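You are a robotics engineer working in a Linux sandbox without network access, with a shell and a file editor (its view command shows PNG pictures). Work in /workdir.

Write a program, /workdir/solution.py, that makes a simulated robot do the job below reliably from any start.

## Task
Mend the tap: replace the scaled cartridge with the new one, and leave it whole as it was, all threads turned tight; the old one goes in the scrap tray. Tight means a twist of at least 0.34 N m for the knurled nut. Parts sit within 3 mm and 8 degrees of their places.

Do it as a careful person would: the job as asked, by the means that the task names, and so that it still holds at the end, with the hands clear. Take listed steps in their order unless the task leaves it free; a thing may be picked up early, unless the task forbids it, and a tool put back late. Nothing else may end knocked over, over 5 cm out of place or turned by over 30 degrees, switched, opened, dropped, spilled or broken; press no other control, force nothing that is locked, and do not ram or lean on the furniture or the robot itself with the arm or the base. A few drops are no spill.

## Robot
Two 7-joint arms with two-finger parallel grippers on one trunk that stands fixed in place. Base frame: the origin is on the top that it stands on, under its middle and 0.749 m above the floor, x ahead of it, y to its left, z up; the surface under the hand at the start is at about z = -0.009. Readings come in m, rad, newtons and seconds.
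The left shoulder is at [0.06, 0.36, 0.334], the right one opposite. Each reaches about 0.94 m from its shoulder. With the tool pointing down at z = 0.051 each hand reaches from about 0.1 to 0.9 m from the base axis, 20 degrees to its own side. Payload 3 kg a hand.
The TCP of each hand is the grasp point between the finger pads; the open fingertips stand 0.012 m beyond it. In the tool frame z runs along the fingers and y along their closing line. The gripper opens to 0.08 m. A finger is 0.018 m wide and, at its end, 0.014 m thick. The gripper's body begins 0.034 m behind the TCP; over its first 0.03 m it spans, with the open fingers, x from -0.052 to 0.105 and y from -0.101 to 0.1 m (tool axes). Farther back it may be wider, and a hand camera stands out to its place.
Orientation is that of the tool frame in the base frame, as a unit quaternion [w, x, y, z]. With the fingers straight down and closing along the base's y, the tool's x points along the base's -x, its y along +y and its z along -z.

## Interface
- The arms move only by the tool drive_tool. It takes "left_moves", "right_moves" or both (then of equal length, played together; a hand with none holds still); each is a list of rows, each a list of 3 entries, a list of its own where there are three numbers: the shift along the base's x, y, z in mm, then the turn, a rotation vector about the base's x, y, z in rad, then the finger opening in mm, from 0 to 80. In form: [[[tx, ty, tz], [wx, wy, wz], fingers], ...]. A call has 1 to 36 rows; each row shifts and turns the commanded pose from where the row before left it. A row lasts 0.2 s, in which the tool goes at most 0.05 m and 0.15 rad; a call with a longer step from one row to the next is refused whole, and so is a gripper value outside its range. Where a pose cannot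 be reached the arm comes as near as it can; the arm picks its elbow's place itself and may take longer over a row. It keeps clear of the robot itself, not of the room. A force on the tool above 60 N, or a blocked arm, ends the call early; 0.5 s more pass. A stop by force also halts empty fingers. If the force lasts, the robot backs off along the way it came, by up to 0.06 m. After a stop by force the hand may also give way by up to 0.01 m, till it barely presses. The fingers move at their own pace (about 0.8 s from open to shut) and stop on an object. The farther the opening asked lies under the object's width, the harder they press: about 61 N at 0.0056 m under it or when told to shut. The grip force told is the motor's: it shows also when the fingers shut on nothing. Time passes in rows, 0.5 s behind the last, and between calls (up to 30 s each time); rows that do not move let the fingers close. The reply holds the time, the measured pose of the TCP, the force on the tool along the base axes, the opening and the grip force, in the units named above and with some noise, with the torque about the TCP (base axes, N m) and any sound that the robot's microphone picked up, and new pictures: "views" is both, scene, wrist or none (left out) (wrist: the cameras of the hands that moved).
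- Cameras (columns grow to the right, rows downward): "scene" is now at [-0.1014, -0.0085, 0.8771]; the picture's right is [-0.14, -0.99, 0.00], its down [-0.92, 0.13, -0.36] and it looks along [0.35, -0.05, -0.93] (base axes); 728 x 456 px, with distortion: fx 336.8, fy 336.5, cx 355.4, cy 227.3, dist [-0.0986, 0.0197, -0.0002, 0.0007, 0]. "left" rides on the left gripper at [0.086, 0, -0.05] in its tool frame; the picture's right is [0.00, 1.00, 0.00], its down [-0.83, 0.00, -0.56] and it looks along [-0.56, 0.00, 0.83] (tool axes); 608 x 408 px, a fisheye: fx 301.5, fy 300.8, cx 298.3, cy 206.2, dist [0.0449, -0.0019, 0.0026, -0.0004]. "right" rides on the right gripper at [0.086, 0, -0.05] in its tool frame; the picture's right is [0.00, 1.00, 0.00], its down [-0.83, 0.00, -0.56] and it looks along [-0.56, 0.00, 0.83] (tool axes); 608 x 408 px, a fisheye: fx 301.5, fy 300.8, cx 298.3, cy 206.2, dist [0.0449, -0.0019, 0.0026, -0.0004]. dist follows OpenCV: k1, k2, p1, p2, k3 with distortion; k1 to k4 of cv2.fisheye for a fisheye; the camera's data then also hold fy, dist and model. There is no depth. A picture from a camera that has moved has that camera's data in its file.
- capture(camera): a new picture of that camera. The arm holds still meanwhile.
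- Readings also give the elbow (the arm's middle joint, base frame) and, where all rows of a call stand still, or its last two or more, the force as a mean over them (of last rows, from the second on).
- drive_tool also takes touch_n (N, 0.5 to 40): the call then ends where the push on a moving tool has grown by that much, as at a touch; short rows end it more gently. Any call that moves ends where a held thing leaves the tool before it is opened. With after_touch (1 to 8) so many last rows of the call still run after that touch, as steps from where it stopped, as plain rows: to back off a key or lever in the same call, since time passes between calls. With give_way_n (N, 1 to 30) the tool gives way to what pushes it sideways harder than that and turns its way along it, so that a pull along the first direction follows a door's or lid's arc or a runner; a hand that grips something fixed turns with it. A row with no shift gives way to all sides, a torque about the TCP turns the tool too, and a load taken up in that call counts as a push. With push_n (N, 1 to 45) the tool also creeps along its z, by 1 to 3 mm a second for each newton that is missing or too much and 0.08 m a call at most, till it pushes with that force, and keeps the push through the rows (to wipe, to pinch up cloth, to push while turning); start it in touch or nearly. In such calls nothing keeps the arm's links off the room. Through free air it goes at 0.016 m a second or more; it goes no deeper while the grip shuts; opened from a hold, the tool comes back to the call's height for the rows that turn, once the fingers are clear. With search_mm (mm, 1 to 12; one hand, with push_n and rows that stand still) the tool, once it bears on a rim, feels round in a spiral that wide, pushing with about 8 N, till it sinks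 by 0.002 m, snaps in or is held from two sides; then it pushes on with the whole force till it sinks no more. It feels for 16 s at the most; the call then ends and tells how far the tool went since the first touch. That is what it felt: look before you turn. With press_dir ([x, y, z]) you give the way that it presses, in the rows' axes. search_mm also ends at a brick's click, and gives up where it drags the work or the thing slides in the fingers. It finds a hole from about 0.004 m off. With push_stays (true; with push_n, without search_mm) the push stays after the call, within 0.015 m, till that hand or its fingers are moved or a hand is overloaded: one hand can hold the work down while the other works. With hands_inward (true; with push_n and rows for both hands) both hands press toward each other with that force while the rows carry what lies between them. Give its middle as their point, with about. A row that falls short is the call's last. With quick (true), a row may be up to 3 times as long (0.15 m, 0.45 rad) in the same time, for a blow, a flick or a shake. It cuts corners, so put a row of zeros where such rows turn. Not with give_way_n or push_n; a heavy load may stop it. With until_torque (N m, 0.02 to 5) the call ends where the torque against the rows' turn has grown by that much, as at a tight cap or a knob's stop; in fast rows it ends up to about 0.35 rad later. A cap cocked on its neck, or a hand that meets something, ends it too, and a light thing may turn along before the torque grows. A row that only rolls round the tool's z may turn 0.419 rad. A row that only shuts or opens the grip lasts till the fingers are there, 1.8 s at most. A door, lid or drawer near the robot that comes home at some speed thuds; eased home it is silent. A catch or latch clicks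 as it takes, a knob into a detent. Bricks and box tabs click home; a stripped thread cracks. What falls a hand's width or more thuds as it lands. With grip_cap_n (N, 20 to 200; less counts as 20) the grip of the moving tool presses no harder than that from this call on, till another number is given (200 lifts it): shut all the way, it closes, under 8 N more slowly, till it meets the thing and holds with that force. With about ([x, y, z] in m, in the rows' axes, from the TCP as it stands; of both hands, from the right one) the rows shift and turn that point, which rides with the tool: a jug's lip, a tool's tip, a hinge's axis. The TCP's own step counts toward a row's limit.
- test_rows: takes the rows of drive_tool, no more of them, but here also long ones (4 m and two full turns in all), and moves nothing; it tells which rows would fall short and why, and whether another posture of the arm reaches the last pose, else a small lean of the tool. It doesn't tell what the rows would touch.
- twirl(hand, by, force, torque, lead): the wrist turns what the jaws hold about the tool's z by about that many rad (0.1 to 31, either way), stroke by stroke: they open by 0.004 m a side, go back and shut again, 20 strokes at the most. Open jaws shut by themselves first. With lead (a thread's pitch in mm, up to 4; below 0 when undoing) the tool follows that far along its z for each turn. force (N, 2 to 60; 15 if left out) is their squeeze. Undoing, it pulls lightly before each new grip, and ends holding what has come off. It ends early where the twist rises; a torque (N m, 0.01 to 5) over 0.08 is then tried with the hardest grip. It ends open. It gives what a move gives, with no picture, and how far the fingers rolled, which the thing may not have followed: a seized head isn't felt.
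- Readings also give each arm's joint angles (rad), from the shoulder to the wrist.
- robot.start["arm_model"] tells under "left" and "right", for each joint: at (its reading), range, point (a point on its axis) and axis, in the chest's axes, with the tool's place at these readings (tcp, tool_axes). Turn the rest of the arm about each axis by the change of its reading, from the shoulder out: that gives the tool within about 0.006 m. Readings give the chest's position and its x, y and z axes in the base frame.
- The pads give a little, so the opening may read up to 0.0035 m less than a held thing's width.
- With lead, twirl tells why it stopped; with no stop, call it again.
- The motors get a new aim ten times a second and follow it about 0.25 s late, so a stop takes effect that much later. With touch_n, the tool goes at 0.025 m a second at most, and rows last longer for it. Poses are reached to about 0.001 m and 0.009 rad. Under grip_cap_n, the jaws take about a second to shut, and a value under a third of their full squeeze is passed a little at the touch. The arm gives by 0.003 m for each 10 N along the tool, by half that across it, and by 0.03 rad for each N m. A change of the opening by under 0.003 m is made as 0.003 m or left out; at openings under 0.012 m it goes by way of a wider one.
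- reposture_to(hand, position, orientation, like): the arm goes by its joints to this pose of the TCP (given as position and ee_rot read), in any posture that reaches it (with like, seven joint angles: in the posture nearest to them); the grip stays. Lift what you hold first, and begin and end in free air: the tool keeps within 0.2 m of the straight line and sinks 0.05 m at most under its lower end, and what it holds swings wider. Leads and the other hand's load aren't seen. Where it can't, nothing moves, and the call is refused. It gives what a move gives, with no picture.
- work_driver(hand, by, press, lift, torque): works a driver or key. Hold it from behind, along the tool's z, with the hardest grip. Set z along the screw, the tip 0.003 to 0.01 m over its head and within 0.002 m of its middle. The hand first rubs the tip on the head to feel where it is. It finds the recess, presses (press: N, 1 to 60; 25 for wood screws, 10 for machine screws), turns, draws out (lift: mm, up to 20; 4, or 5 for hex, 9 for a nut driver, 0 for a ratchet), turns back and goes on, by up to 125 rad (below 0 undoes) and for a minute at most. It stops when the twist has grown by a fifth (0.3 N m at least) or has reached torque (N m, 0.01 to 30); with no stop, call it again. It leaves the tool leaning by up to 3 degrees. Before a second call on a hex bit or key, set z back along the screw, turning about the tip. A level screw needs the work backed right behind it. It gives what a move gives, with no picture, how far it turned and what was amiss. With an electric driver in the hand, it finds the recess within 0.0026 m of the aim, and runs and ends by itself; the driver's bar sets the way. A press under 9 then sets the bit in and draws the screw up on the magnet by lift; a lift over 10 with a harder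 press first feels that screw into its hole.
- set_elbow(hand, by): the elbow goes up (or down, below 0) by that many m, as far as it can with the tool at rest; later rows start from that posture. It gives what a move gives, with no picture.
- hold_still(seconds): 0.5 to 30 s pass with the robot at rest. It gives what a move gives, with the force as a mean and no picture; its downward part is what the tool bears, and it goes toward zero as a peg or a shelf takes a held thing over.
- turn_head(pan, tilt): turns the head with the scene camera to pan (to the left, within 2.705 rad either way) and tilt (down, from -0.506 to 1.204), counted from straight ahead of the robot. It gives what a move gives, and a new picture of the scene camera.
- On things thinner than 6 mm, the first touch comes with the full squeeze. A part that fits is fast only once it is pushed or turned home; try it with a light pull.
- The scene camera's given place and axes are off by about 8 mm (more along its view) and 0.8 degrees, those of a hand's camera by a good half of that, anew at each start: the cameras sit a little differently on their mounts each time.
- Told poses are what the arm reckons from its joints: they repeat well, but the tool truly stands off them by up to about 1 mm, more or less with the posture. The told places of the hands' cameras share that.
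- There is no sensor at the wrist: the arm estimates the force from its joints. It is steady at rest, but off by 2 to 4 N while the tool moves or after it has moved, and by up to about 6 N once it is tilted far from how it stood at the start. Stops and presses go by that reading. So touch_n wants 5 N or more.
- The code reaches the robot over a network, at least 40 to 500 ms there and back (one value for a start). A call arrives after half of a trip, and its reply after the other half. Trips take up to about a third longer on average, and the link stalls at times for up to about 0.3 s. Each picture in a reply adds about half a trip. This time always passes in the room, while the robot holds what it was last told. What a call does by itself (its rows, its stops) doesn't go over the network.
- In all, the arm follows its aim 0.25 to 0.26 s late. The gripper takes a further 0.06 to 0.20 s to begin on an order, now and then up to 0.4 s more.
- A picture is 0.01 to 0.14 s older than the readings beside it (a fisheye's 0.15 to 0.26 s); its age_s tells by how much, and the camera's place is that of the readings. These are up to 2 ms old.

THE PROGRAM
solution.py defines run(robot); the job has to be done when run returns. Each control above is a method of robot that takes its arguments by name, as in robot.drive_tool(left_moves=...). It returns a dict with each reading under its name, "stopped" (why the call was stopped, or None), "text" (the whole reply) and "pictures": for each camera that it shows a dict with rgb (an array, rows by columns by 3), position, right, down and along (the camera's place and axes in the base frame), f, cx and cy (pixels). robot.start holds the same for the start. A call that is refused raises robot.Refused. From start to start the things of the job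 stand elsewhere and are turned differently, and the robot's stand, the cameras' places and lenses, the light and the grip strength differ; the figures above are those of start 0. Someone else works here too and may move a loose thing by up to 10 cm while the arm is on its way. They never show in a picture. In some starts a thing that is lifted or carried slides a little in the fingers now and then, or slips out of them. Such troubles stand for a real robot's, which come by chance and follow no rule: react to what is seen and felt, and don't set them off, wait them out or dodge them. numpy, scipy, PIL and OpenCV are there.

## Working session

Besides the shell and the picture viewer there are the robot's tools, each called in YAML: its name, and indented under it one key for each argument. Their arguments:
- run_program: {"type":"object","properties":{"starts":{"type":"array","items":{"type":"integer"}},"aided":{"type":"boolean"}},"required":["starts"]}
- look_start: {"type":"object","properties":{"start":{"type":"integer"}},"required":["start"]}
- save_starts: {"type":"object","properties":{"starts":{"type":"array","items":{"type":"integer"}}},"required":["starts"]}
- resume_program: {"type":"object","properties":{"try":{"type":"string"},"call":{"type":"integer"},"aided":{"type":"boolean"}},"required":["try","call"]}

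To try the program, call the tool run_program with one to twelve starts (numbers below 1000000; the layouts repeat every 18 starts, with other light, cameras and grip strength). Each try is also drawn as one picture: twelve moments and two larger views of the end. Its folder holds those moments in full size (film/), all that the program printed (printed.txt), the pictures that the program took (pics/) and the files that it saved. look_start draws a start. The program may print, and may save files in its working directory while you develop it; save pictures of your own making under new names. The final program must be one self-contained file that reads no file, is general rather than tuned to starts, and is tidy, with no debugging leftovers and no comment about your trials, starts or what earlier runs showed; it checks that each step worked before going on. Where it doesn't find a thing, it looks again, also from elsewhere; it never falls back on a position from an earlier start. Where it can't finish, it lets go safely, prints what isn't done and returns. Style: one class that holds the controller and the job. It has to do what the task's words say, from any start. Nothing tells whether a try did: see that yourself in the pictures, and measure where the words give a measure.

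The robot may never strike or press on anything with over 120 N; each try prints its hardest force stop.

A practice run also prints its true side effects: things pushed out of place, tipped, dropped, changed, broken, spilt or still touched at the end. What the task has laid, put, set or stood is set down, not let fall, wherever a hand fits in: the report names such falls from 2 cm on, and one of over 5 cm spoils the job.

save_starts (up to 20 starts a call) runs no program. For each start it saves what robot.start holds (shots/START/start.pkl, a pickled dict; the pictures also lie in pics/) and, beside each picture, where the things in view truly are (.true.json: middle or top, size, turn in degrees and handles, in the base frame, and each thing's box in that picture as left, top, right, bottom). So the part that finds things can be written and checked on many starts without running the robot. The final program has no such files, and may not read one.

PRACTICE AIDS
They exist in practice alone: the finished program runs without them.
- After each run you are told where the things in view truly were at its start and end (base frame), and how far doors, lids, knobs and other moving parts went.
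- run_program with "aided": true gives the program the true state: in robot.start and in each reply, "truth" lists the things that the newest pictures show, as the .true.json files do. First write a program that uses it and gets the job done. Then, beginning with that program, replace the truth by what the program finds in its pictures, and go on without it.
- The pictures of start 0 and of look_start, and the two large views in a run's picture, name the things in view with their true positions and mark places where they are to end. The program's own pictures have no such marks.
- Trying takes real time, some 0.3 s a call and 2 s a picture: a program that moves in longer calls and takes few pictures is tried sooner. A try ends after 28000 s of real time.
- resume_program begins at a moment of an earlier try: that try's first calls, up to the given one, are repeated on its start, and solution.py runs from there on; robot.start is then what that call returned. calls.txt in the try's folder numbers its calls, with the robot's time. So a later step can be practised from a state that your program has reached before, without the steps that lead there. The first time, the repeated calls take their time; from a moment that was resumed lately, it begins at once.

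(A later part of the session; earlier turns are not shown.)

```bash
cd /workdir && sed -n '421,900p' src/e_job.py
```

```text
            lift = max(self.site[2, 3] + 5.5 - apply(tool, HAND_SKIN)[:, 2].min(), 0)
            if within_reach(tool) and lift <= (0 if is_upright(part) else 5):
                slant = np.pi - lean_of(inverse(tool) @ part.pose)
                change = np.linalg.norm(turn_between(self.measured(), tool))
                cost = 8 * slant + self.awkwardness(tool) + 0.5 * change + rank * (part is self.lever)
                options.append((cost, raised(tool, lift)))
        stack = [other for other in self.parts if other.where == "tap"] if in_tap else [part]
        return (tool for _, tool in sorted(options, key=lambda option: option[0])
                if self.is_clear(line(tool, raised(tool, 62), 15), self.gap_for(part), 4, stack))

    def go_above(self, part, goal):
        """Takes the open hand over a grip, if possible one that suits the goal; gives it, and whether it was there."""
        suited = (grip for grip in self.grips(part) if self.suits(part, goal, inverse(grip) @ part.pose))
        for grip in itertools.chain(suited, self.grips(part)):
            here, above = self.measured(), raised(grip, 62)
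            if apart(here, above) < 6 and np.linalg.norm(turn_between(here, above)) < 0.12:
                return grip, True
            if self.travel(above, self.gap_for(part), [grip]):
                return grip, False
        if part.where != "tap":
            part.where = "lost"
        raise RuntimeError(f"the hand can't get at the {part.name}")

    def approach(self, part, goal):
        """Brings the hand over a part till a fresh picture shows it right below."""
        seen, empty = False, []

        def untried(point):
            return all(aside(point, place) > 25 for place in empty[1:])

        for _ in range(8):
            if part.where == "lost" and not self.search(part, untried):
                self.settle(part)
                raise RuntimeError(f"the {part.name} is not to be seen")
            grip, there = self.go_above(part, goal)
            if seen and there:
                return grip
            view = self.look()
            seen = self.sight(part, view)
            if not seen:
                part.where = "lost"
                empty.append(pose(middle_of(part)))
                self.spot([part], view, untried)
            elif part.where != "tap":
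                self.spot_newcomer(view, part.pose, part)
        raise RuntimeError(f"the {part.name} is not where it seemed to be")

    def pick(self, part, goal):
        grip = self.approach(part, goal)
        self.opening = self.gap_for(part)
        self.move(raised(grip, 54))
        if self.lower(grip) > 3:
            self.rise(raised(grip, 62)[2, 3] - self.measured()[2, 3])
            raise RuntimeError(f"the hand met something on its way down to the {part.name}")
        self.set_fingers(0, grip_cap_n=min(part.squeeze + 15 * self.attempt * (part.where == "tap"), 200))
        if not -5 < self.width() - part.width < 3:
            self.set_fingers(self.gap_for(part))
            self.rise(62)
            part.where = "lost" if self.attempt % 2 else part.where
            raise RuntimeError(f"the fingers missed the {part.name}")
        if part is self.nut and part.where == "tap":
            part.pose = self.unscrew()
        self.take(part)

    def take(self, part):
        self.held, self.in_hand, part.where = part, inverse(self.measured()) @ part.pose, "hand"
        self.rise(16, 4)

    def lift_clear(self):
        """Lifts the held part off its ground, or over the top of the tap if it is on or in that."""
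        points = apply(self.held.pose, skin(self.held.shape))
        middle = points.mean(0)
        level = self.over_tap() if aside(middle, self.site) < 50 else self.ground_at(middle)[1] + 30
        self.rise(level - points[:, 2].min())

    def settle(self, part):
        """Takes it that a part has come to rest right under the place where it last was."""
        point, rest = middle_of(part), min(part.rests, key=lambda rest: abs(lean_of(rest) - lean_of(part.pose)))
        on_tap = aside(point, self.site) < 15 and is_upright(part)
        part.where, height = ("tap", self.site[2, 3] + part.seat) if on_tap else self.ground_at(point)
        part.pose = pose((*point[:2], height), heading_of(part.pose) * UP) @ rest

    def let_go(self, part):
        self.held = None
        self.settle(part)
        self.set_fingers(self.gap_for(part))

    def rock_loose(self, part, angle):
        """Presses a part that clings to the pads down where it stands, and rocks the slightly open hand on it."""
        gap, axis = part.width + 8, self.measured()[:3, 1]
        self.set_fingers(gap)
        self.drive([[[0, 0, 0], (way * angle / 2 * axis).tolist(), gap] for way in (0, 0, 1, 1, -1, -1, -1, -1, 1, 1)],
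                   push_n=20, press_dir=[0, 0, -1])

    def leave(self, part):
        """Lets go, sees that the part is free of both pads, and takes the hand up."""
        for angle in (0.1, 0.15, 0.2, 0.2):
            self.let_go(part)
            seen = self.sight(part, self.look())
            if self.width() - part.width - 2 * abs(apply(inverse(self.measured()), middle_of(part))[1]) > 7:
                break
            self.rock_loose(part, angle)
        else:
            self.set_fingers(0)
            self.take(part)
            raise RuntimeError(f"the {part.name} clings to the fingers")
        self.rise(62)
        if not self.sight(part, self.look()) and not seen:
            raise RuntimeError(f"the {part.name} is not where it was let go")

    def free_spots(self):
        """Points of the table where a part can wait, the handiest first."""
        points, room = MAP[::4, ::4].reshape(-1, 3) + self.site[2, 3] * UP, self.room[::4, ::4].ravel()
        room = np.minimum(room + 10, distance(self.obstacles(), points + 5 * UP))
        reach, left = (np.hypot(*(points - SHOULDER * [1, side, 1])[:, :2].T) for side in (1, -1))
        usable = (room > 50) & (reach > 365) & (reach < 690) & (left > 280) & (points[:, 0] > 170) & (points[:, 0] < 580)
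        cost = np.linalg.norm(points - self.site[:3, 3], axis=1) - 3 * np.minimum(room, 80)
        spots = []
        for point in points[usable][np.argsort(cost[usable])]:
            if all(np.linalg.norm(point - other) > 40 for other in spots):
                spots.append(point)
                yield point

    def stances(self, part, in_hand):
        """The poses over the origin in which the part can be put on the ground from this grip, upright ones first."""
        for rest in part.rests:
            for lean in (0, 0.17, -0.17, 0.33, -0.33):
                stance = turned(rest, (0, lean, 0), (0, 0, 0))
                stance = raised(stance, -apply(stance, skin(part.shape, 4))[:, 2].min() if lean else 0)
                tool = stance @ inverse(in_hand)
                if tool[2, 2] < -0.45 and apply(tool, HAND_SKIN)[:, 2].min() > 5:
                    yield stance
                    break

    def places(self, part, goal, in_hand):
        """Poses at the goal in which the hand could leave the part from this grip, the best first."""
        def handiest(places):
            return sorted(places, key=lambda place: self.awkwardness(place @ inverse(in_hand)))

        if goal == "tap":
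            seats = (self.site @ pose(part.seat * UP, yaw * UP) for yaw in part.seatings)
            options = handiest(seat for seat in seats
                               if in_hand[2, 2] < -0.97 and abs(roll_of(seat @ inverse(in_hand)) + 0.3) < 2.2)
        else:
            spots = list(itertools.islice(self.free_spots(), 25)) if goal == "table" else apply(self.tray, TRAY_SPOTS)
            options = (place for stance in self.stances(part, in_hand) for spot in spots
                       for place in handiest(pose(spot, yaw * UP) @ stance for yaw in np.radians(range(0, 360, 20))))
        for place in options:
            tool = place @ inverse(in_hand)
            margin, without = (4, self.parts) if goal == "tap" else (10, [part])
            if within_reach(tool) and within_reach(raised(tool, 62)) and self.is_clear(
                    line(tool, raised(tool, 62), 20), self.gap_for(part), margin, without, goal != "tap"):
                yield place

    def suits(self, part, goal, in_hand):
        return next(self.places(part, goal, in_hand), None) is not None

    def carry_over(self, goal, height):
        """Takes the held part that high over a place at the goal; gives the pose it is to stand in, and a view."""
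        for place in itertools.islice(self.places(self.held, goal, self.in_hand), 60):
            tool = place @ inverse(self.in_hand)
            if self.travel(raised(tool, height), onward=[tool]):
                view = self.look()
                self.check_grip(view)
                return place, view
        raise RuntimeError(f"the hand can't bring the {self.held.name} to the {goal} in this grip")

    def set_down(self, part, goal):
        place, view = self.carry_over(goal, 60)
        tray = self.tray
        if goal == "tray" and not self.spot_tray(view):
            self.search_tray()
        if apart(tray, self.tray) > 12 or self.spot_newcomer(view, place, part):
            raise RuntimeError(f"things stand otherwise than thought where the {part.name} was to go")
        tool = place @ inverse(self.in_hand)
        if not self.travel(raised(tool, 50), onward=[tool]):
            raise RuntimeError(f"the {part.name} has turned too far in the fingers")
        if self.lower(raised(tool, 14)) > 3 or self.lower(tool, beyond=12, step=1.5) > 9:
            self.room = np.minimum(self.room, np.linalg.norm(MAP - place[:3, 3], axis=-1))
            self.rise(40)
            raise RuntimeError(f"something is in the way under the {part.name}")
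        self.leave(part)
        if goal == "tray" and self.spot_tray(self.look()):
            part.where = self.ground_at(middle_of(part))[0]
        if part.where != goal or goal == "table" and not is_upright(part):
            raise RuntimeError(f"the {part.name} does not stand on the {goal}")

    def insert(self, part):
        """Takes the held part over the tap, feels it down into its seat and makes it fast."""
        lift = self.over_tap() - self.site[2, 3] - part.seat
        seat, _ = self.carry_over("tap", lift)
        landing = THREAD_LENGTH * self.scale if part is self.nut else 0
        tool = raised(turned(seat, next(part.twists) * UP), landing) @ inverse(self.in_hand)
        if not self.suits(part, "tap", self.in_hand):
            raise RuntimeError(f"the {part.name} has turned too far in the fingers")
        self.sounds = ""
        self.move(raised(tool, lift - landing - 6))
        gap = self.lower(tool, beyond=min(3, tool[2, 3] - self.lowest_grip()), step=2)
        for _ in range(0 if "snap" in self.sounds else 3):
            self.drive(screw_rows(0, 0, 0) * 3, push_n=part.push, search_mm=4, press_dir=[0, 0, -1])
            before, gap = gap, self.measured()[2, 3] - tool[2, 3]
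            if gap < 2 or gap > before - 1:
                break
        if gap > 4:
            raise RuntimeError(f"the {part.name} stopped {gap:.0f} mm over its seat")
        twist = self.screw_on() if part is self.nut else None
        self.leave(part)
        if part.pose[2, 3] > seat[2, 3] + (4 if part is self.dome else 2.5):
            raise RuntimeError(f"the {part.name} is not down in its seat")
        if part.period and abs(wrapped(yaw_of(part.pose) - yaw_of(seat), part.period)) > np.radians(7):
            raise RuntimeError(f"the {part.name} sits turned")
        if part is self.nut:
            self.make_tight(twist)
        if part is self.dome and "snap" not in self.sounds:
            self.press_dome()

    def press_dome(self):
        """Presses on the dome cover with the fingertips till it snaps home."""
        top = self.site[:3, 3] + (self.dome.seat + DOME[-1].z1 * self.scale + FINGERTIP) * UP
        self.set_fingers(24 * self.scale)
        self.lower(tool_pose(top, heading_of(self.measured())), beyond=2, step=2)
        for push in (25, 35, 45, 45):
            if "snap" not in self.sounds:
                self.drive(screw_rows(0, 0, self.opening) * 8, push_n=push, press_dir=[0, 0, -1])
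        self.rise(50)
        if "snap" not in self.sounds:
            raise RuntimeError("the dome cover did not snap home")

    # ------------------------------------------------------------ the nut

    def stroke(self):
        """The headings between which the hand can turn the nut freely, and how far that takes it along."""
        point = np.array([*self.site[:2, 3], self.lowest_grip()])
        headings = easy_heading(point) + np.linspace(-1.75, 1.75, 15)
        runs = itertools.groupby(headings, lambda heading: self.is_clear([tool_pose(point, heading)], 70, 8, self.parts, False))
        widest = max((list(run) for free, run in runs if free), key=len, default=[])
        if len(widest) < 3:
            raise RuntimeError("there is no room to turn the nut")
        return widest[0], widest[-1], THREAD_PITCH * (widest[-1] - widest[0]) / (2 * np.pi)

    def shut_on_nut(self):
        self.set_fingers(0, grip_cap_n=self.nut.squeeze)
        if abs(self.width() - self.nut.width) > 3:
            self.set_fingers(self.gap_for(self.nut))
            raise RuntimeError("the fingers missed the nut")

    def regrip_nut(self, heading, height):
        """Lets the nut go, turns the hand to the heading and grips again."""
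        gap, tool = self.nut.width + 11, self.measured()
        grip = tool_pose((*self.site[:2, 3], self.lowest_grip() + height), heading)
        self.drive(screw_rows(0, 0, gap) + screw_rows(roll_of(grip) - roll_of(tool), grip[2, 3] - tool[2, 3] + 1, gap))
        self.move(grip)
        self.shut_on_nut()

    def strain_nut(self, way):
        """Turns the nut in small steps (way 1 undoes, -1 tightens); gives the twist that it bore."""
        def torque(angle, opening):
            self.drive(screw_rows(way * angle, 0, opening))
            return -way * self.reading["right_wrist_torque"][2]

        gap = self.nut.width + 11
        self.drive(screw_rows(0, 0, gap) + screw_rows(-0.4 * way, 0, gap, 0.14))
        idle = np.mean([torque(0.04, gap) for _ in range(4)])
        self.shut_on_nut()
        twists = [0, 0, 0]
        while len(twists) < 14 and max(twists) < 3 * TIGHT:
            twists.append(torque(0.05, 0) - idle)
        self.set_fingers(gap)
        return max(twists) if max(twists) >= 3 * TIGHT else np.mean(sorted(twists)[-3:])

    def strain_nut_from_aside(self, way):
        """The same with a leaning hand, whose pads reach further down the nut; gives 0 if there is no room."""
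        gap, point = self.nut.width + 11, self.site[:3, 3] + (STEM_TOP * self.scale - 47.5) * UP
        rolls = sorted(np.arange(-2.4, 2.5, 0.3), key=lambda roll: abs(roll - 0.6))
        for pitch, roll in itertools.product((1.0, -1.0), rolls):
            grip = tool_pose(point, easy_heading(point) + roll, pitch)
            sweep = [turned(grip, angle * UP) for angle in np.linspace(-0.4, 0.4, 7)]
            if (self.is_clear(sweep + line(grip, raised(grip, 80), 15), gap, 3, [self.nut, self.old, self.new])
                    and self.travel(raised(grip, 80), gap, [grip, *sweep])):
                twist = self.strain_nut(way) if self.lower(grip) < 4 else 0
                self.rise(80)
                return twist
        return 0

    def unscrew(self):
        """Turns the nut back, stroke by stroke, till it follows a light pull; gives its pose."""
        first, last, lead = self.stroke()
        for _ in range(int(1.6 * THREAD_LENGTH / lead)):
            self.regrip_nut(first, 0)
            self.drive(screw_rows(last - first, lead, 0, 0.3))
            before = self.measured()[2, 3]
            self.drive(screw_rows(0, 3.5, 0))
            risen = self.measured()[2, 3] - before
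            if risen > 2.5:
                return raised(self.site, self.nut.seat + THREAD_LENGTH * self.scale + risen)
            self.drive(screw_rows(0, -3.5, 0))
        self.set_fingers(self.gap_for(self.nut))
        self.rise(62)
        self.strain_nut_from_aside(1)
        raise RuntimeError("the nut has not come off")

    def screw_on(self):
        """Turns the nut down, stroke by stroke, till it stops; gives the twist that it bore."""
        self.held, self.nut.where = None, "tap"
        last, first, lead = self.stroke()
        for count in range(int(1.5 * THREAD_LENGTH / lead) + 1):
            self.regrip_nut(first, max(THREAD_LENGTH - count * lead, lead))
            free = self.drive(screw_rows(0, -1, 0) + screw_rows(last - first, -lead, 0, 0.12), until_torque=0.55)
            if free:
                self.drive(screw_rows(0, 1, 0))
            elif (twist := self.strain_nut(-1)) > TIGHT:
                return twist
        return self.strain_nut(-1)

    def make_tight(self, twist):
        """Tightens the nut further unless it has borne well over the twist asked for."""
        if twist < 2.2 * TIGHT:
            twist = max(twist, self.strain_nut_from_aside(-1))
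        if twist < 1.25 * TIGHT:
            raise RuntimeError(f"the nut bears only {twist:.2f} N m")
        print(f"The nut bears {twist:.2f} N m")


def run(robot):
    TapMender(robot).work()
```

```bash
cd /workdir && cat src/a_geom.py src/b_things.py src/d_paths.py
```

```text
"""Mends a mixer tap: takes it apart, changes the cartridge and builds it up again.

Lengths are in mm and angles in rad. A pose is a 4 x 4 matrix. Shapes are given
at nominal size, with z up from the part's foot; the true size is measured.
"""
import itertools
from types import SimpleNamespace as Record

import cv2
import numpy as np
from scipy.spatial.transform import Rotation

UP = np.array([0.0, 0.0, 1.0])


# ---------------------------------------------------------------- poses

def pose(shift=(0, 0, 0), turn=(0, 0, 0)):
    matrix = np.eye(4)
    matrix[:3, :3] = cv2.Rodrigues(np.array(turn, float))[0]
    matrix[:3, 3] = shift
    return matrix


def inverse(matrix):
    result = np.eye(4)
    result[:3, :3] = matrix[:3, :3].T
    result[:3, 3] = -matrix[:3, 3] @ matrix[:3, :3]
    return result


def apply(matrix, points):
    return np.asarray(points, float) @ matrix[:3, :3].T + matrix[:3, 3]


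def shifted(matrix, shift):
    return pose(shift) @ matrix


def raised(matrix, height):
    return shifted(matrix, (0, 0, height))


def turned(matrix, turn, about=None):
    """The pose turned by a rotation vector in base axes, about a point or its own origin."""
    about = matrix[:3, 3] if about is None else np.asarray(about, float)
    return pose(about, turn) @ pose(-about) @ matrix


def turn_between(first, second):
    return Rotation.from_matrix(second[:3, :3] @ first[:3, :3].T).as_rotvec()


def unit(vectors):
    return vectors / np.maximum(np.linalg.norm(vectors, axis=-1, keepdims=True), 1e-9)


def grid(*axes):
    return np.stack(np.meshgrid(*axes, indexing="ij"), -1)


def wrapped(angle, period=2 * np.pi):
    return (angle + period / 2) % period - period / 2


def yaw_of(matrix):
    return np.arctan2(matrix[1, 0], matrix[0, 0])


def lean_of(matrix):
    return np.arccos(np.clip(matrix[2, 2], -1, 1))


def apart(first, second):
    return np.linalg.norm(first[:3, 3] - second[:3, 3])


def aside(point, matrix):
    """How far a point lies from the vertical through a pose."""
    return np.hypot(*(point[:2] - matrix[:2, 3]))


def tool_pose(point, heading, pitch=0.0):
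    """Fingers down with the camera facing along heading; pitch above 0 lifts the camera's side."""
    return pose(point, (0, 0, heading)) @ pose(turn=(0, np.pi + pitch, 0))


def heading_of(tool):
    return np.arctan2(-tool[0, 1], tool[1, 1])


# ---------------------------------------------------------------- shapes

def cone(z0, z1, r0, r1=None, bore=0.0, lines="side low high", at=(0, 0)):
    """A round solid; lines names those of its edges that show in a picture."""
    return Record(round=True, z0=z0, z1=z1, r0=r0, r1=r0 if r1 is None else r1, bore=bore,
                  lines=lines, frame=pose((*at, 0)))


def block(x, y, z, lines="side low high", taper=0.0, frame=None):
    """A box over three ranges, whose top may be narrower by taper on each side."""
    low, high = np.array([x, y, z], float).T
    return Record(round=False, low=low, high=high, taper=taper, lines=lines,
                  frame=pose() if frame is None else frame)


def scaled(shape, scale):
    result = []
    for solid in shape:
        lengths = {name: value * scale for name, value in vars(solid).items() if name not in ("round", "lines", "frame")}
        frame = shifted(solid.frame, (scale - 1) * solid.frame[:3, 3])
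        result.append(Record(round=solid.round, lines=solid.lines, frame=frame, **lengths))
    return result


def placed(shape, matrix):
    return [Record(**{**vars(solid), "frame": matrix @ solid.frame}) for solid in shape]


def distance(shape, points):
    """About how far the points lie outside of the shape (below 0: inside)."""
    nearest = np.full(points.shape[:-1], np.inf)
    for solid in shape:
        local = apply(inverse(solid.frame), points)
        if solid.round:
            radius, z = np.hypot(local[..., 0], local[..., 1]), local[..., 2]
            slope = (solid.r1 - solid.r0) / (solid.z1 - solid.z0)
            wall = (radius - solid.r0 - slope * (z - solid.z0)) / np.hypot(1, slope)
            across = np.maximum(radius - max(solid.r0, solid.r1), solid.bore - radius if solid.bore else -np.inf)
            beyond = np.stack([across, np.maximum(solid.z0 - z, z - solid.z1)], -1)
        else:
            wall = -np.inf
            beyond = np.maximum(solid.low - local, local - solid.high)
            if solid.taper:
                share = (local[..., 2:] - solid.low[2]) / (solid.high[2] - solid.low[2])
                beyond[..., :2] += solid.taper * np.clip(share, 0, 1)
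        gap = np.linalg.norm(np.maximum(beyond, 0), axis=-1) + np.minimum(beyond.max(-1), 0)
        nearest = np.minimum(nearest, np.maximum(gap, wall))
    return nearest


def segment(start, end, count):
    share = (np.arange(count)[:, None] + 0.75) / (count + 0.5)
    start, end = np.asarray(start, float), np.asarray(end, float)
    return start + share * (end - start), np.tile(unit(end - start), (count, 1))


def circle(radius, z, count):
    angle = (np.arange(count) + 0.5) * 2 * np.pi / count
    cos, sin = np.cos(angle), np.sin(angle)
    return np.c_[radius * cos, radius * sin, np.full(count, z)], np.c_[-sin, cos, np.zeros(count)]


def corners(solid, count=24):
    """The lower and the upper rim of a solid, in its own frame."""
    if solid.round:
        return circle(solid.r0, solid.z0, count)[0], circle(solid.r1, solid.z1, count)[0]
    (x0, y0, z0), (x1, y1, z1), t = solid.low, solid.high, solid.taper
    return (np.array([[x0, y0, z0], [x1, y0, z0], [x1, y1, z0], [x0, y1, z0]]),
            np.array([[x0 + t, y0 + t, z1], [x1 - t, y0 + t, z1], [x1 - t, y1 - t, z1], [x0 + t, y1 - t, z1]]))


def skin(shape, spacing=9.0):
    """Points spread over the shape's surface."""
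    points = []
    for solid in shape:
        if solid.round:
            levels = np.linspace((solid.r0, solid.z0), (solid.r1, solid.z1), 2 + int((solid.z1 - solid.z0) / spacing))
            local = np.concatenate([circle(r, z, 4 + int(6 * r / spacing))[0] for r, z in levels])
        else:
            local = grid(*(np.linspace(a, b, 2 + int((b - a) / spacing)) for a, b in zip(solid.low, solid.high)))
            local = local[((local == solid.low) | (local == solid.high)).any(-1)]
        points.append(apply(solid.frame, local))
    return np.concatenate(points)


def samples_on(length):
    return int(np.clip(length / 2.5, 2, 40))


def outline(shape, eye):
    """Points on the shape's edges and on its contour as seen from eye, with their tangents."""
    points, tangents = [], []
    for solid in shape:
        lines = []
        if solid.round:
            rims = (("low", solid.r0, solid.z0), ("high", solid.r1, solid.z1),
                    ("under", solid.bore, solid.z0), ("mouth", solid.bore, solid.z1))
            lines += [circle(r, z, 8 + samples_on(6 * r)) for name, r, z in rims if name in solid.lines]
            if "side" in solid.lines:
                x, y, z = apply(inverse(solid.frame), eye)
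                slope = (solid.r1 - solid.r0) / (solid.z1 - solid.z0)
                reach = (solid.r0 + slope * (z - solid.z0)) / max(np.hypot(x, y), 1e-6)
                for side in (-1, 1) if abs(reach) < 1 else ():
                    angle = np.arctan2(y, x) + side * np.arccos(reach)
                    way = np.array([np.cos(angle), np.sin(angle)])
                    lines.append(segment([*(solid.r0 * way), solid.z0], [*(solid.r1 * way), solid.z1],
                                         samples_on(solid.z1 - solid.z0)))
        else:
            low, high = corners(solid)
            pairs = {"side": zip(low, high), "low": zip(low, np.roll(low, 1, 0)),
                     "high": zip(high, np.roll(high, 1, 0))}
            for name in solid.lines.split():
                lines += [segment(a, b, samples_on(np.linalg.norm(b - a))) for a, b in pairs[name]]
        points += [apply(solid.frame, line[0]) for line in lines]
        tangents += [line[1] @ solid.frame[:3, :3].T for line in lines]
    return np.concatenate(points), np.concatenate(tangents)


def hidden(shape, points, eye):
    """Which of the points the shape hides from eye."""
    if not len(points):
        return np.zeros(0, bool)
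    steps = np.cumsum(np.geomspace(0.9, 14, 48))[:, None]
    rays = points[:, None] + unit(eye - points)[:, None] * steps
    middle = rays.mean(0)
    span = np.linalg.norm(rays - middle, axis=-1).max()
    return distance([solid for solid in shape if distance([solid], middle).min() < span], rays).min(1) < -0.25


# ---------------------------------------------------------------- the things

BOARD = [block((-62.4, 82.1), (-53, 53), (0.5, 18.9)), block((-3, 23), (-75, 75), (0, 4), "")]
BODY = [cone(18.9, 93.2, 25.6, lines="side"), cone(93.2, 105.3, 20.15, bore=17.2, lines=""),
        block((20, 132.1), (-15.6, 15.6), (36, 56.6), "high", frame=pose(turn=(0, -0.185, 0)))]
CARTRIDGE = [cone(0.3, 8.7, 16.55), cone(8.7, 35.7, 16.55, lines="side high"), cone(35.7, 48.4, 11.5, lines="side high"),
             block((-4.92, 4.92), (-4.92, 4.92), (48.9, 74.1), "side low"),
             block((-4.92, 4.92), (-4.92, 4.92), (74.1, 77.4), "side high", taper=1.4),
             block((-3.35, 3.35), (-19.5, 19.5), (16.3, 23.8))]
NUT = [cone(0, 23.5, 23.27, bore=20.3, lines="side low under"), cone(23.5, 27.15, 23.27, bore=11.9, lines="high mouth")]
RING = [cone(1.4, 7.7, 16.8, bore=11.6, lines="side low high mouth under")]
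DOME = [cone(0, 30.7, 25.8, bore=23.8, lines="side low under"), cone(30.7, 35.5, 25.8, 24.6, 22, "side"),
        cone(35.5, 39.8, 24.6, 22.4, 13.1, "side"), cone(39.8, 43, 22.4, 19.5, 13.1, "side"),
        cone(43, 45.6, 19.5, 15.3, 13.1, "side mouth")]
LEVER = [cone(0, 22.5, 21.07, lines="side high"), cone(22.5, 25.5, 21.07, 14.9, lines="side"),
         cone(25.5, 27.5, 14.9, 5, lines=""),
         block((18, 90.3), (-9.7, 9.7), (16.6, 20.8), "low high", frame=pose(turn=(0, -0.128, 0)))]
WHOLE_TAP = BOARD + BODY + placed(DOME, pose(93.1 * UP)) + placed(LEVER, pose(140.6 * UP, (0, 0.03, 0)))
OPEN_TAP = (BOARD + BODY + placed(CARTRIDGE, pose(82.3 * UP)) + placed(NUT, pose(95.4 * UP))
            + placed(RING, pose(122.6 * UP)))
TRAY_RIM = [block((-62.5, 62.5), (-48, 48), (0, 27), "high")]
TRAY = [block((-66, 66), y, (0, 29)) for y in ((-51, -43), (43, 51))]
TRAY += [block(x, (-51, 51), (0, 29)) for x in ((-66, -57), (57, 66))]
TRAY_SPOTS = [(x, y, 4) for x in (0, 25, -25) for y in (0, 13, -13)]
LEAFLET = [block((-12, 60), (-250, 250), (0, 370), frame=pose(turn=(0, 0.56, 0))),
           block((120, 230), (-250, 250), (0, 200))]
WALL = [block((0, 200), (-900, 900), (0, 900))]
ROBOT = [cone(0, 90, 58), block((-40, 65), (-30, 30), (60, 140)), *placed([cone(0, 500, 40)], pose(turn=(0, -0.1, 0))),
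         block((-100, 150), (250, 470), (0, 15)), cone(0, 400, 85, at=(60, 360)),
         block((-100, 150), (-470, -250), (0, 15)), cone(0, 400, 85, at=(60, -360))]

STEM_TOP = 159.7
THREAD_PITCH = 1.5
THREAD_LENGTH = 5.0
TIGHT = 0.34

SHOULDER = np.array([60.0, -360.0, 334.0])
CAMERA_MOUNT = pose((86.2, 0.25, -50.65), (0, -0.5977, 0)) @ pose(turn=(0, 0, np.pi / 2))
FINGERTIP = 12.0
PALM = 34.5
HAND = [block((-31, 31), (-101, 101), (-100, -PALM)), block((31, 105), (-17, 17), (-90, -PALM)),
        block((-52, -31), (-25, 25), (-90, -PALM)), cone(-270, -100, 55)]
HAND_SKIN = skin(HAND, 14)


def fingers(opening):
    half = opening / 2
    one = [block((-9, 9), (half, half + 14), (-6, FINGERTIP)), block((-10, 10), (half + 8, half + 21), (-15, -6)),
           block((-11, 11), (half + 12, half + 30), (-PALM, -15))]
    return one + placed(one, pose(turn=(0, 0, np.pi)))


def pad_edges(opening):
    """The edges of the dark finger pads that stand out in every picture of the hand's camera."""
    lines = (segment((9, 9, -4), (9, 9, 7), 8), segment((9, 2, 9.3), (9, 7, 9.3), 4),
             segment((-9, 2, -5.25), (-9, 6, -5.25), 4))
    points, tangents = (np.concatenate(column) for column in zip(*lines))
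    points[:, 1] += opening / 2
    return np.r_[points, points * [1, -1, 1]], np.r_[tangents, tangents * [1, -1, 1]]


def parts_at(scale):
    """The loose parts at their true size.

    seat is the height of a part's foot in the tap, height that of the grip over
    its foot. rests are its poses on the ground: upright, lying, upside down.
    period is the turn after which it looks the same (0: any turn), spins are the
    hand's headings on it, seatings the turns in which it fits the tap, and
    twists the further turns to try there, one at each attempt.
    """
    def part(name, shape, seat, width, height, rests=1, squeeze=200, push=8, period=0, spins=range(0, 360, 20),
             seatings=(0,), twists=(0,)):
        shape = scaled(shape, scale)
        middle = skin(shape)[:, 2].max() / 2 * UP
        poses = [pose(), pose(shape[0].r0 * UP, (0, np.pi / 2, 0)) @ pose(-middle), pose(2 * middle, (0, np.pi, 0))]
        return Record(name=name, shape=shape, seat=seat * scale, width=width * scale, height=height, middle=middle,
                      rests=poses[:rests], squeeze=squeeze, push=push, period=np.radians(period), spins=np.radians(spins),
                      seatings=np.radians(seatings), twists=itertools.cycle(np.radians(twists)))

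    def under_palm(seat):
        return (STEM_TOP - seat) * scale - PALM + 1.2

    def cartridge(name):
        return part(name, CARTRIDGE, 82.3, 9.7, 48.5 * scale + FINGERTIP + 2.5, rests=2, push=10, period=180,
                    spins=(0, 90, 180, 270), seatings=(0, 180), twists=(0, 6, -6, 90))

    return (part("lever", LEVER, 140.6, 42.1, 15.5 * scale, push=12, period=360,
                 spins=(180, 150, 210, 0, 30, 330), twists=(-1, 3, -5)),
            part("dome cover", DOME, 93.1, 51.6, under_palm(93.1), rests=3, squeeze=20, push=16),
            part("stop ring", RING, 122.6, 32.8, FINGERTIP + 1.3, squeeze=20),
            part("knurled nut", NUT, 95.4, 46.5, under_palm(95.4 + THREAD_LENGTH), rests=3, seatings=range(0, 360, 20)),
            cartridge("old cartridge"), cartridge("new cartridge"))


def middle_of(part):
    return apply(part.pose, part.middle)


def is_upright(part):
    return lean_of(part.pose) < np.pi / 4


# ---------------------------------------------------------------- paths

def wrist_of(tool):
    """Where the right arm's wrist joint stands at this pose of the tool."""
    axis = tool[:3, 2]
    flange = tool[:3, 3] - 207 * axis
    inward = (SHOULDER - flange) * [1, 1, 0]
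    return flange + 88 * unit(inward - axis * (inward @ axis))


def forearm_of(tool):
    """Points inside the lower end of the right forearm, which bulges to the left."""
    wrist = wrist_of(tool)
    inward = unit((SHOULDER - wrist) * [1, 1, 0])
    return wrist + grid((0, 60, 120), (0, 75)).reshape(-1, 2) @ [inward + 0.4 * UP, np.cross(inward, UP)]


def bearing_of(point):
    return np.arctan2(point[1] - SHOULDER[1], point[0] - SHOULDER[0])


def easy_heading(point):
    """The heading at which the right wrist is in the middle of its range."""
    return bearing_of(point) + np.pi / 4


def roll_of(tool):
    return wrapped(heading_of(tool) - easy_heading(wrist_of(tool)))


def within_reach(tool):
    return 190 < np.linalg.norm(wrist_of(tool) - SHOULDER) < 725 and abs(roll_of(tool)) < 2.7 and tool[2, 2] < -0.45


def line(start, end, step=35.0):
    """The poses of a straight move; the heading goes round the way that the wrist allows."""
    first, last = (easy_heading(wrist_of(tool)) + roll_of(tool) for tool in (start, end))
    level = turned(start, -first * UP)
    lean, shift = turn_between(level, turned(end, -last * UP)), end[:3, 3] - start[:3, 3]
    count = 1 + int(max(np.linalg.norm(shift) / step, (np.linalg.norm(lean) + abs(last - first)) / 0.145))
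    return [shifted(turned(turned(level, share * lean), (first + share * (last - first)) * UP), share * shift)
            for share in np.linspace(0, 1, count + 1)]


def path_through(poses):
    return [each for start, end in zip(poses, poses[1:]) if not np.allclose(start, end) for each in line(start, end)]


def rows_of(path, opening):
    return [[(end[:3, 3] - start[:3, 3]).tolist(), turn_between(start, end).tolist(), float(opening)]
            for start, end in zip(path, path[1:])]


def screw_rows(angle, rise, opening, step=0.4):
    """Rows that turn the tool about the vertical while it rises."""
    count = 1 + int(abs(angle) / step)
    return [[[0, 0, float(rise / count)], [0, 0, float(angle / count)], float(opening)]] * count
```

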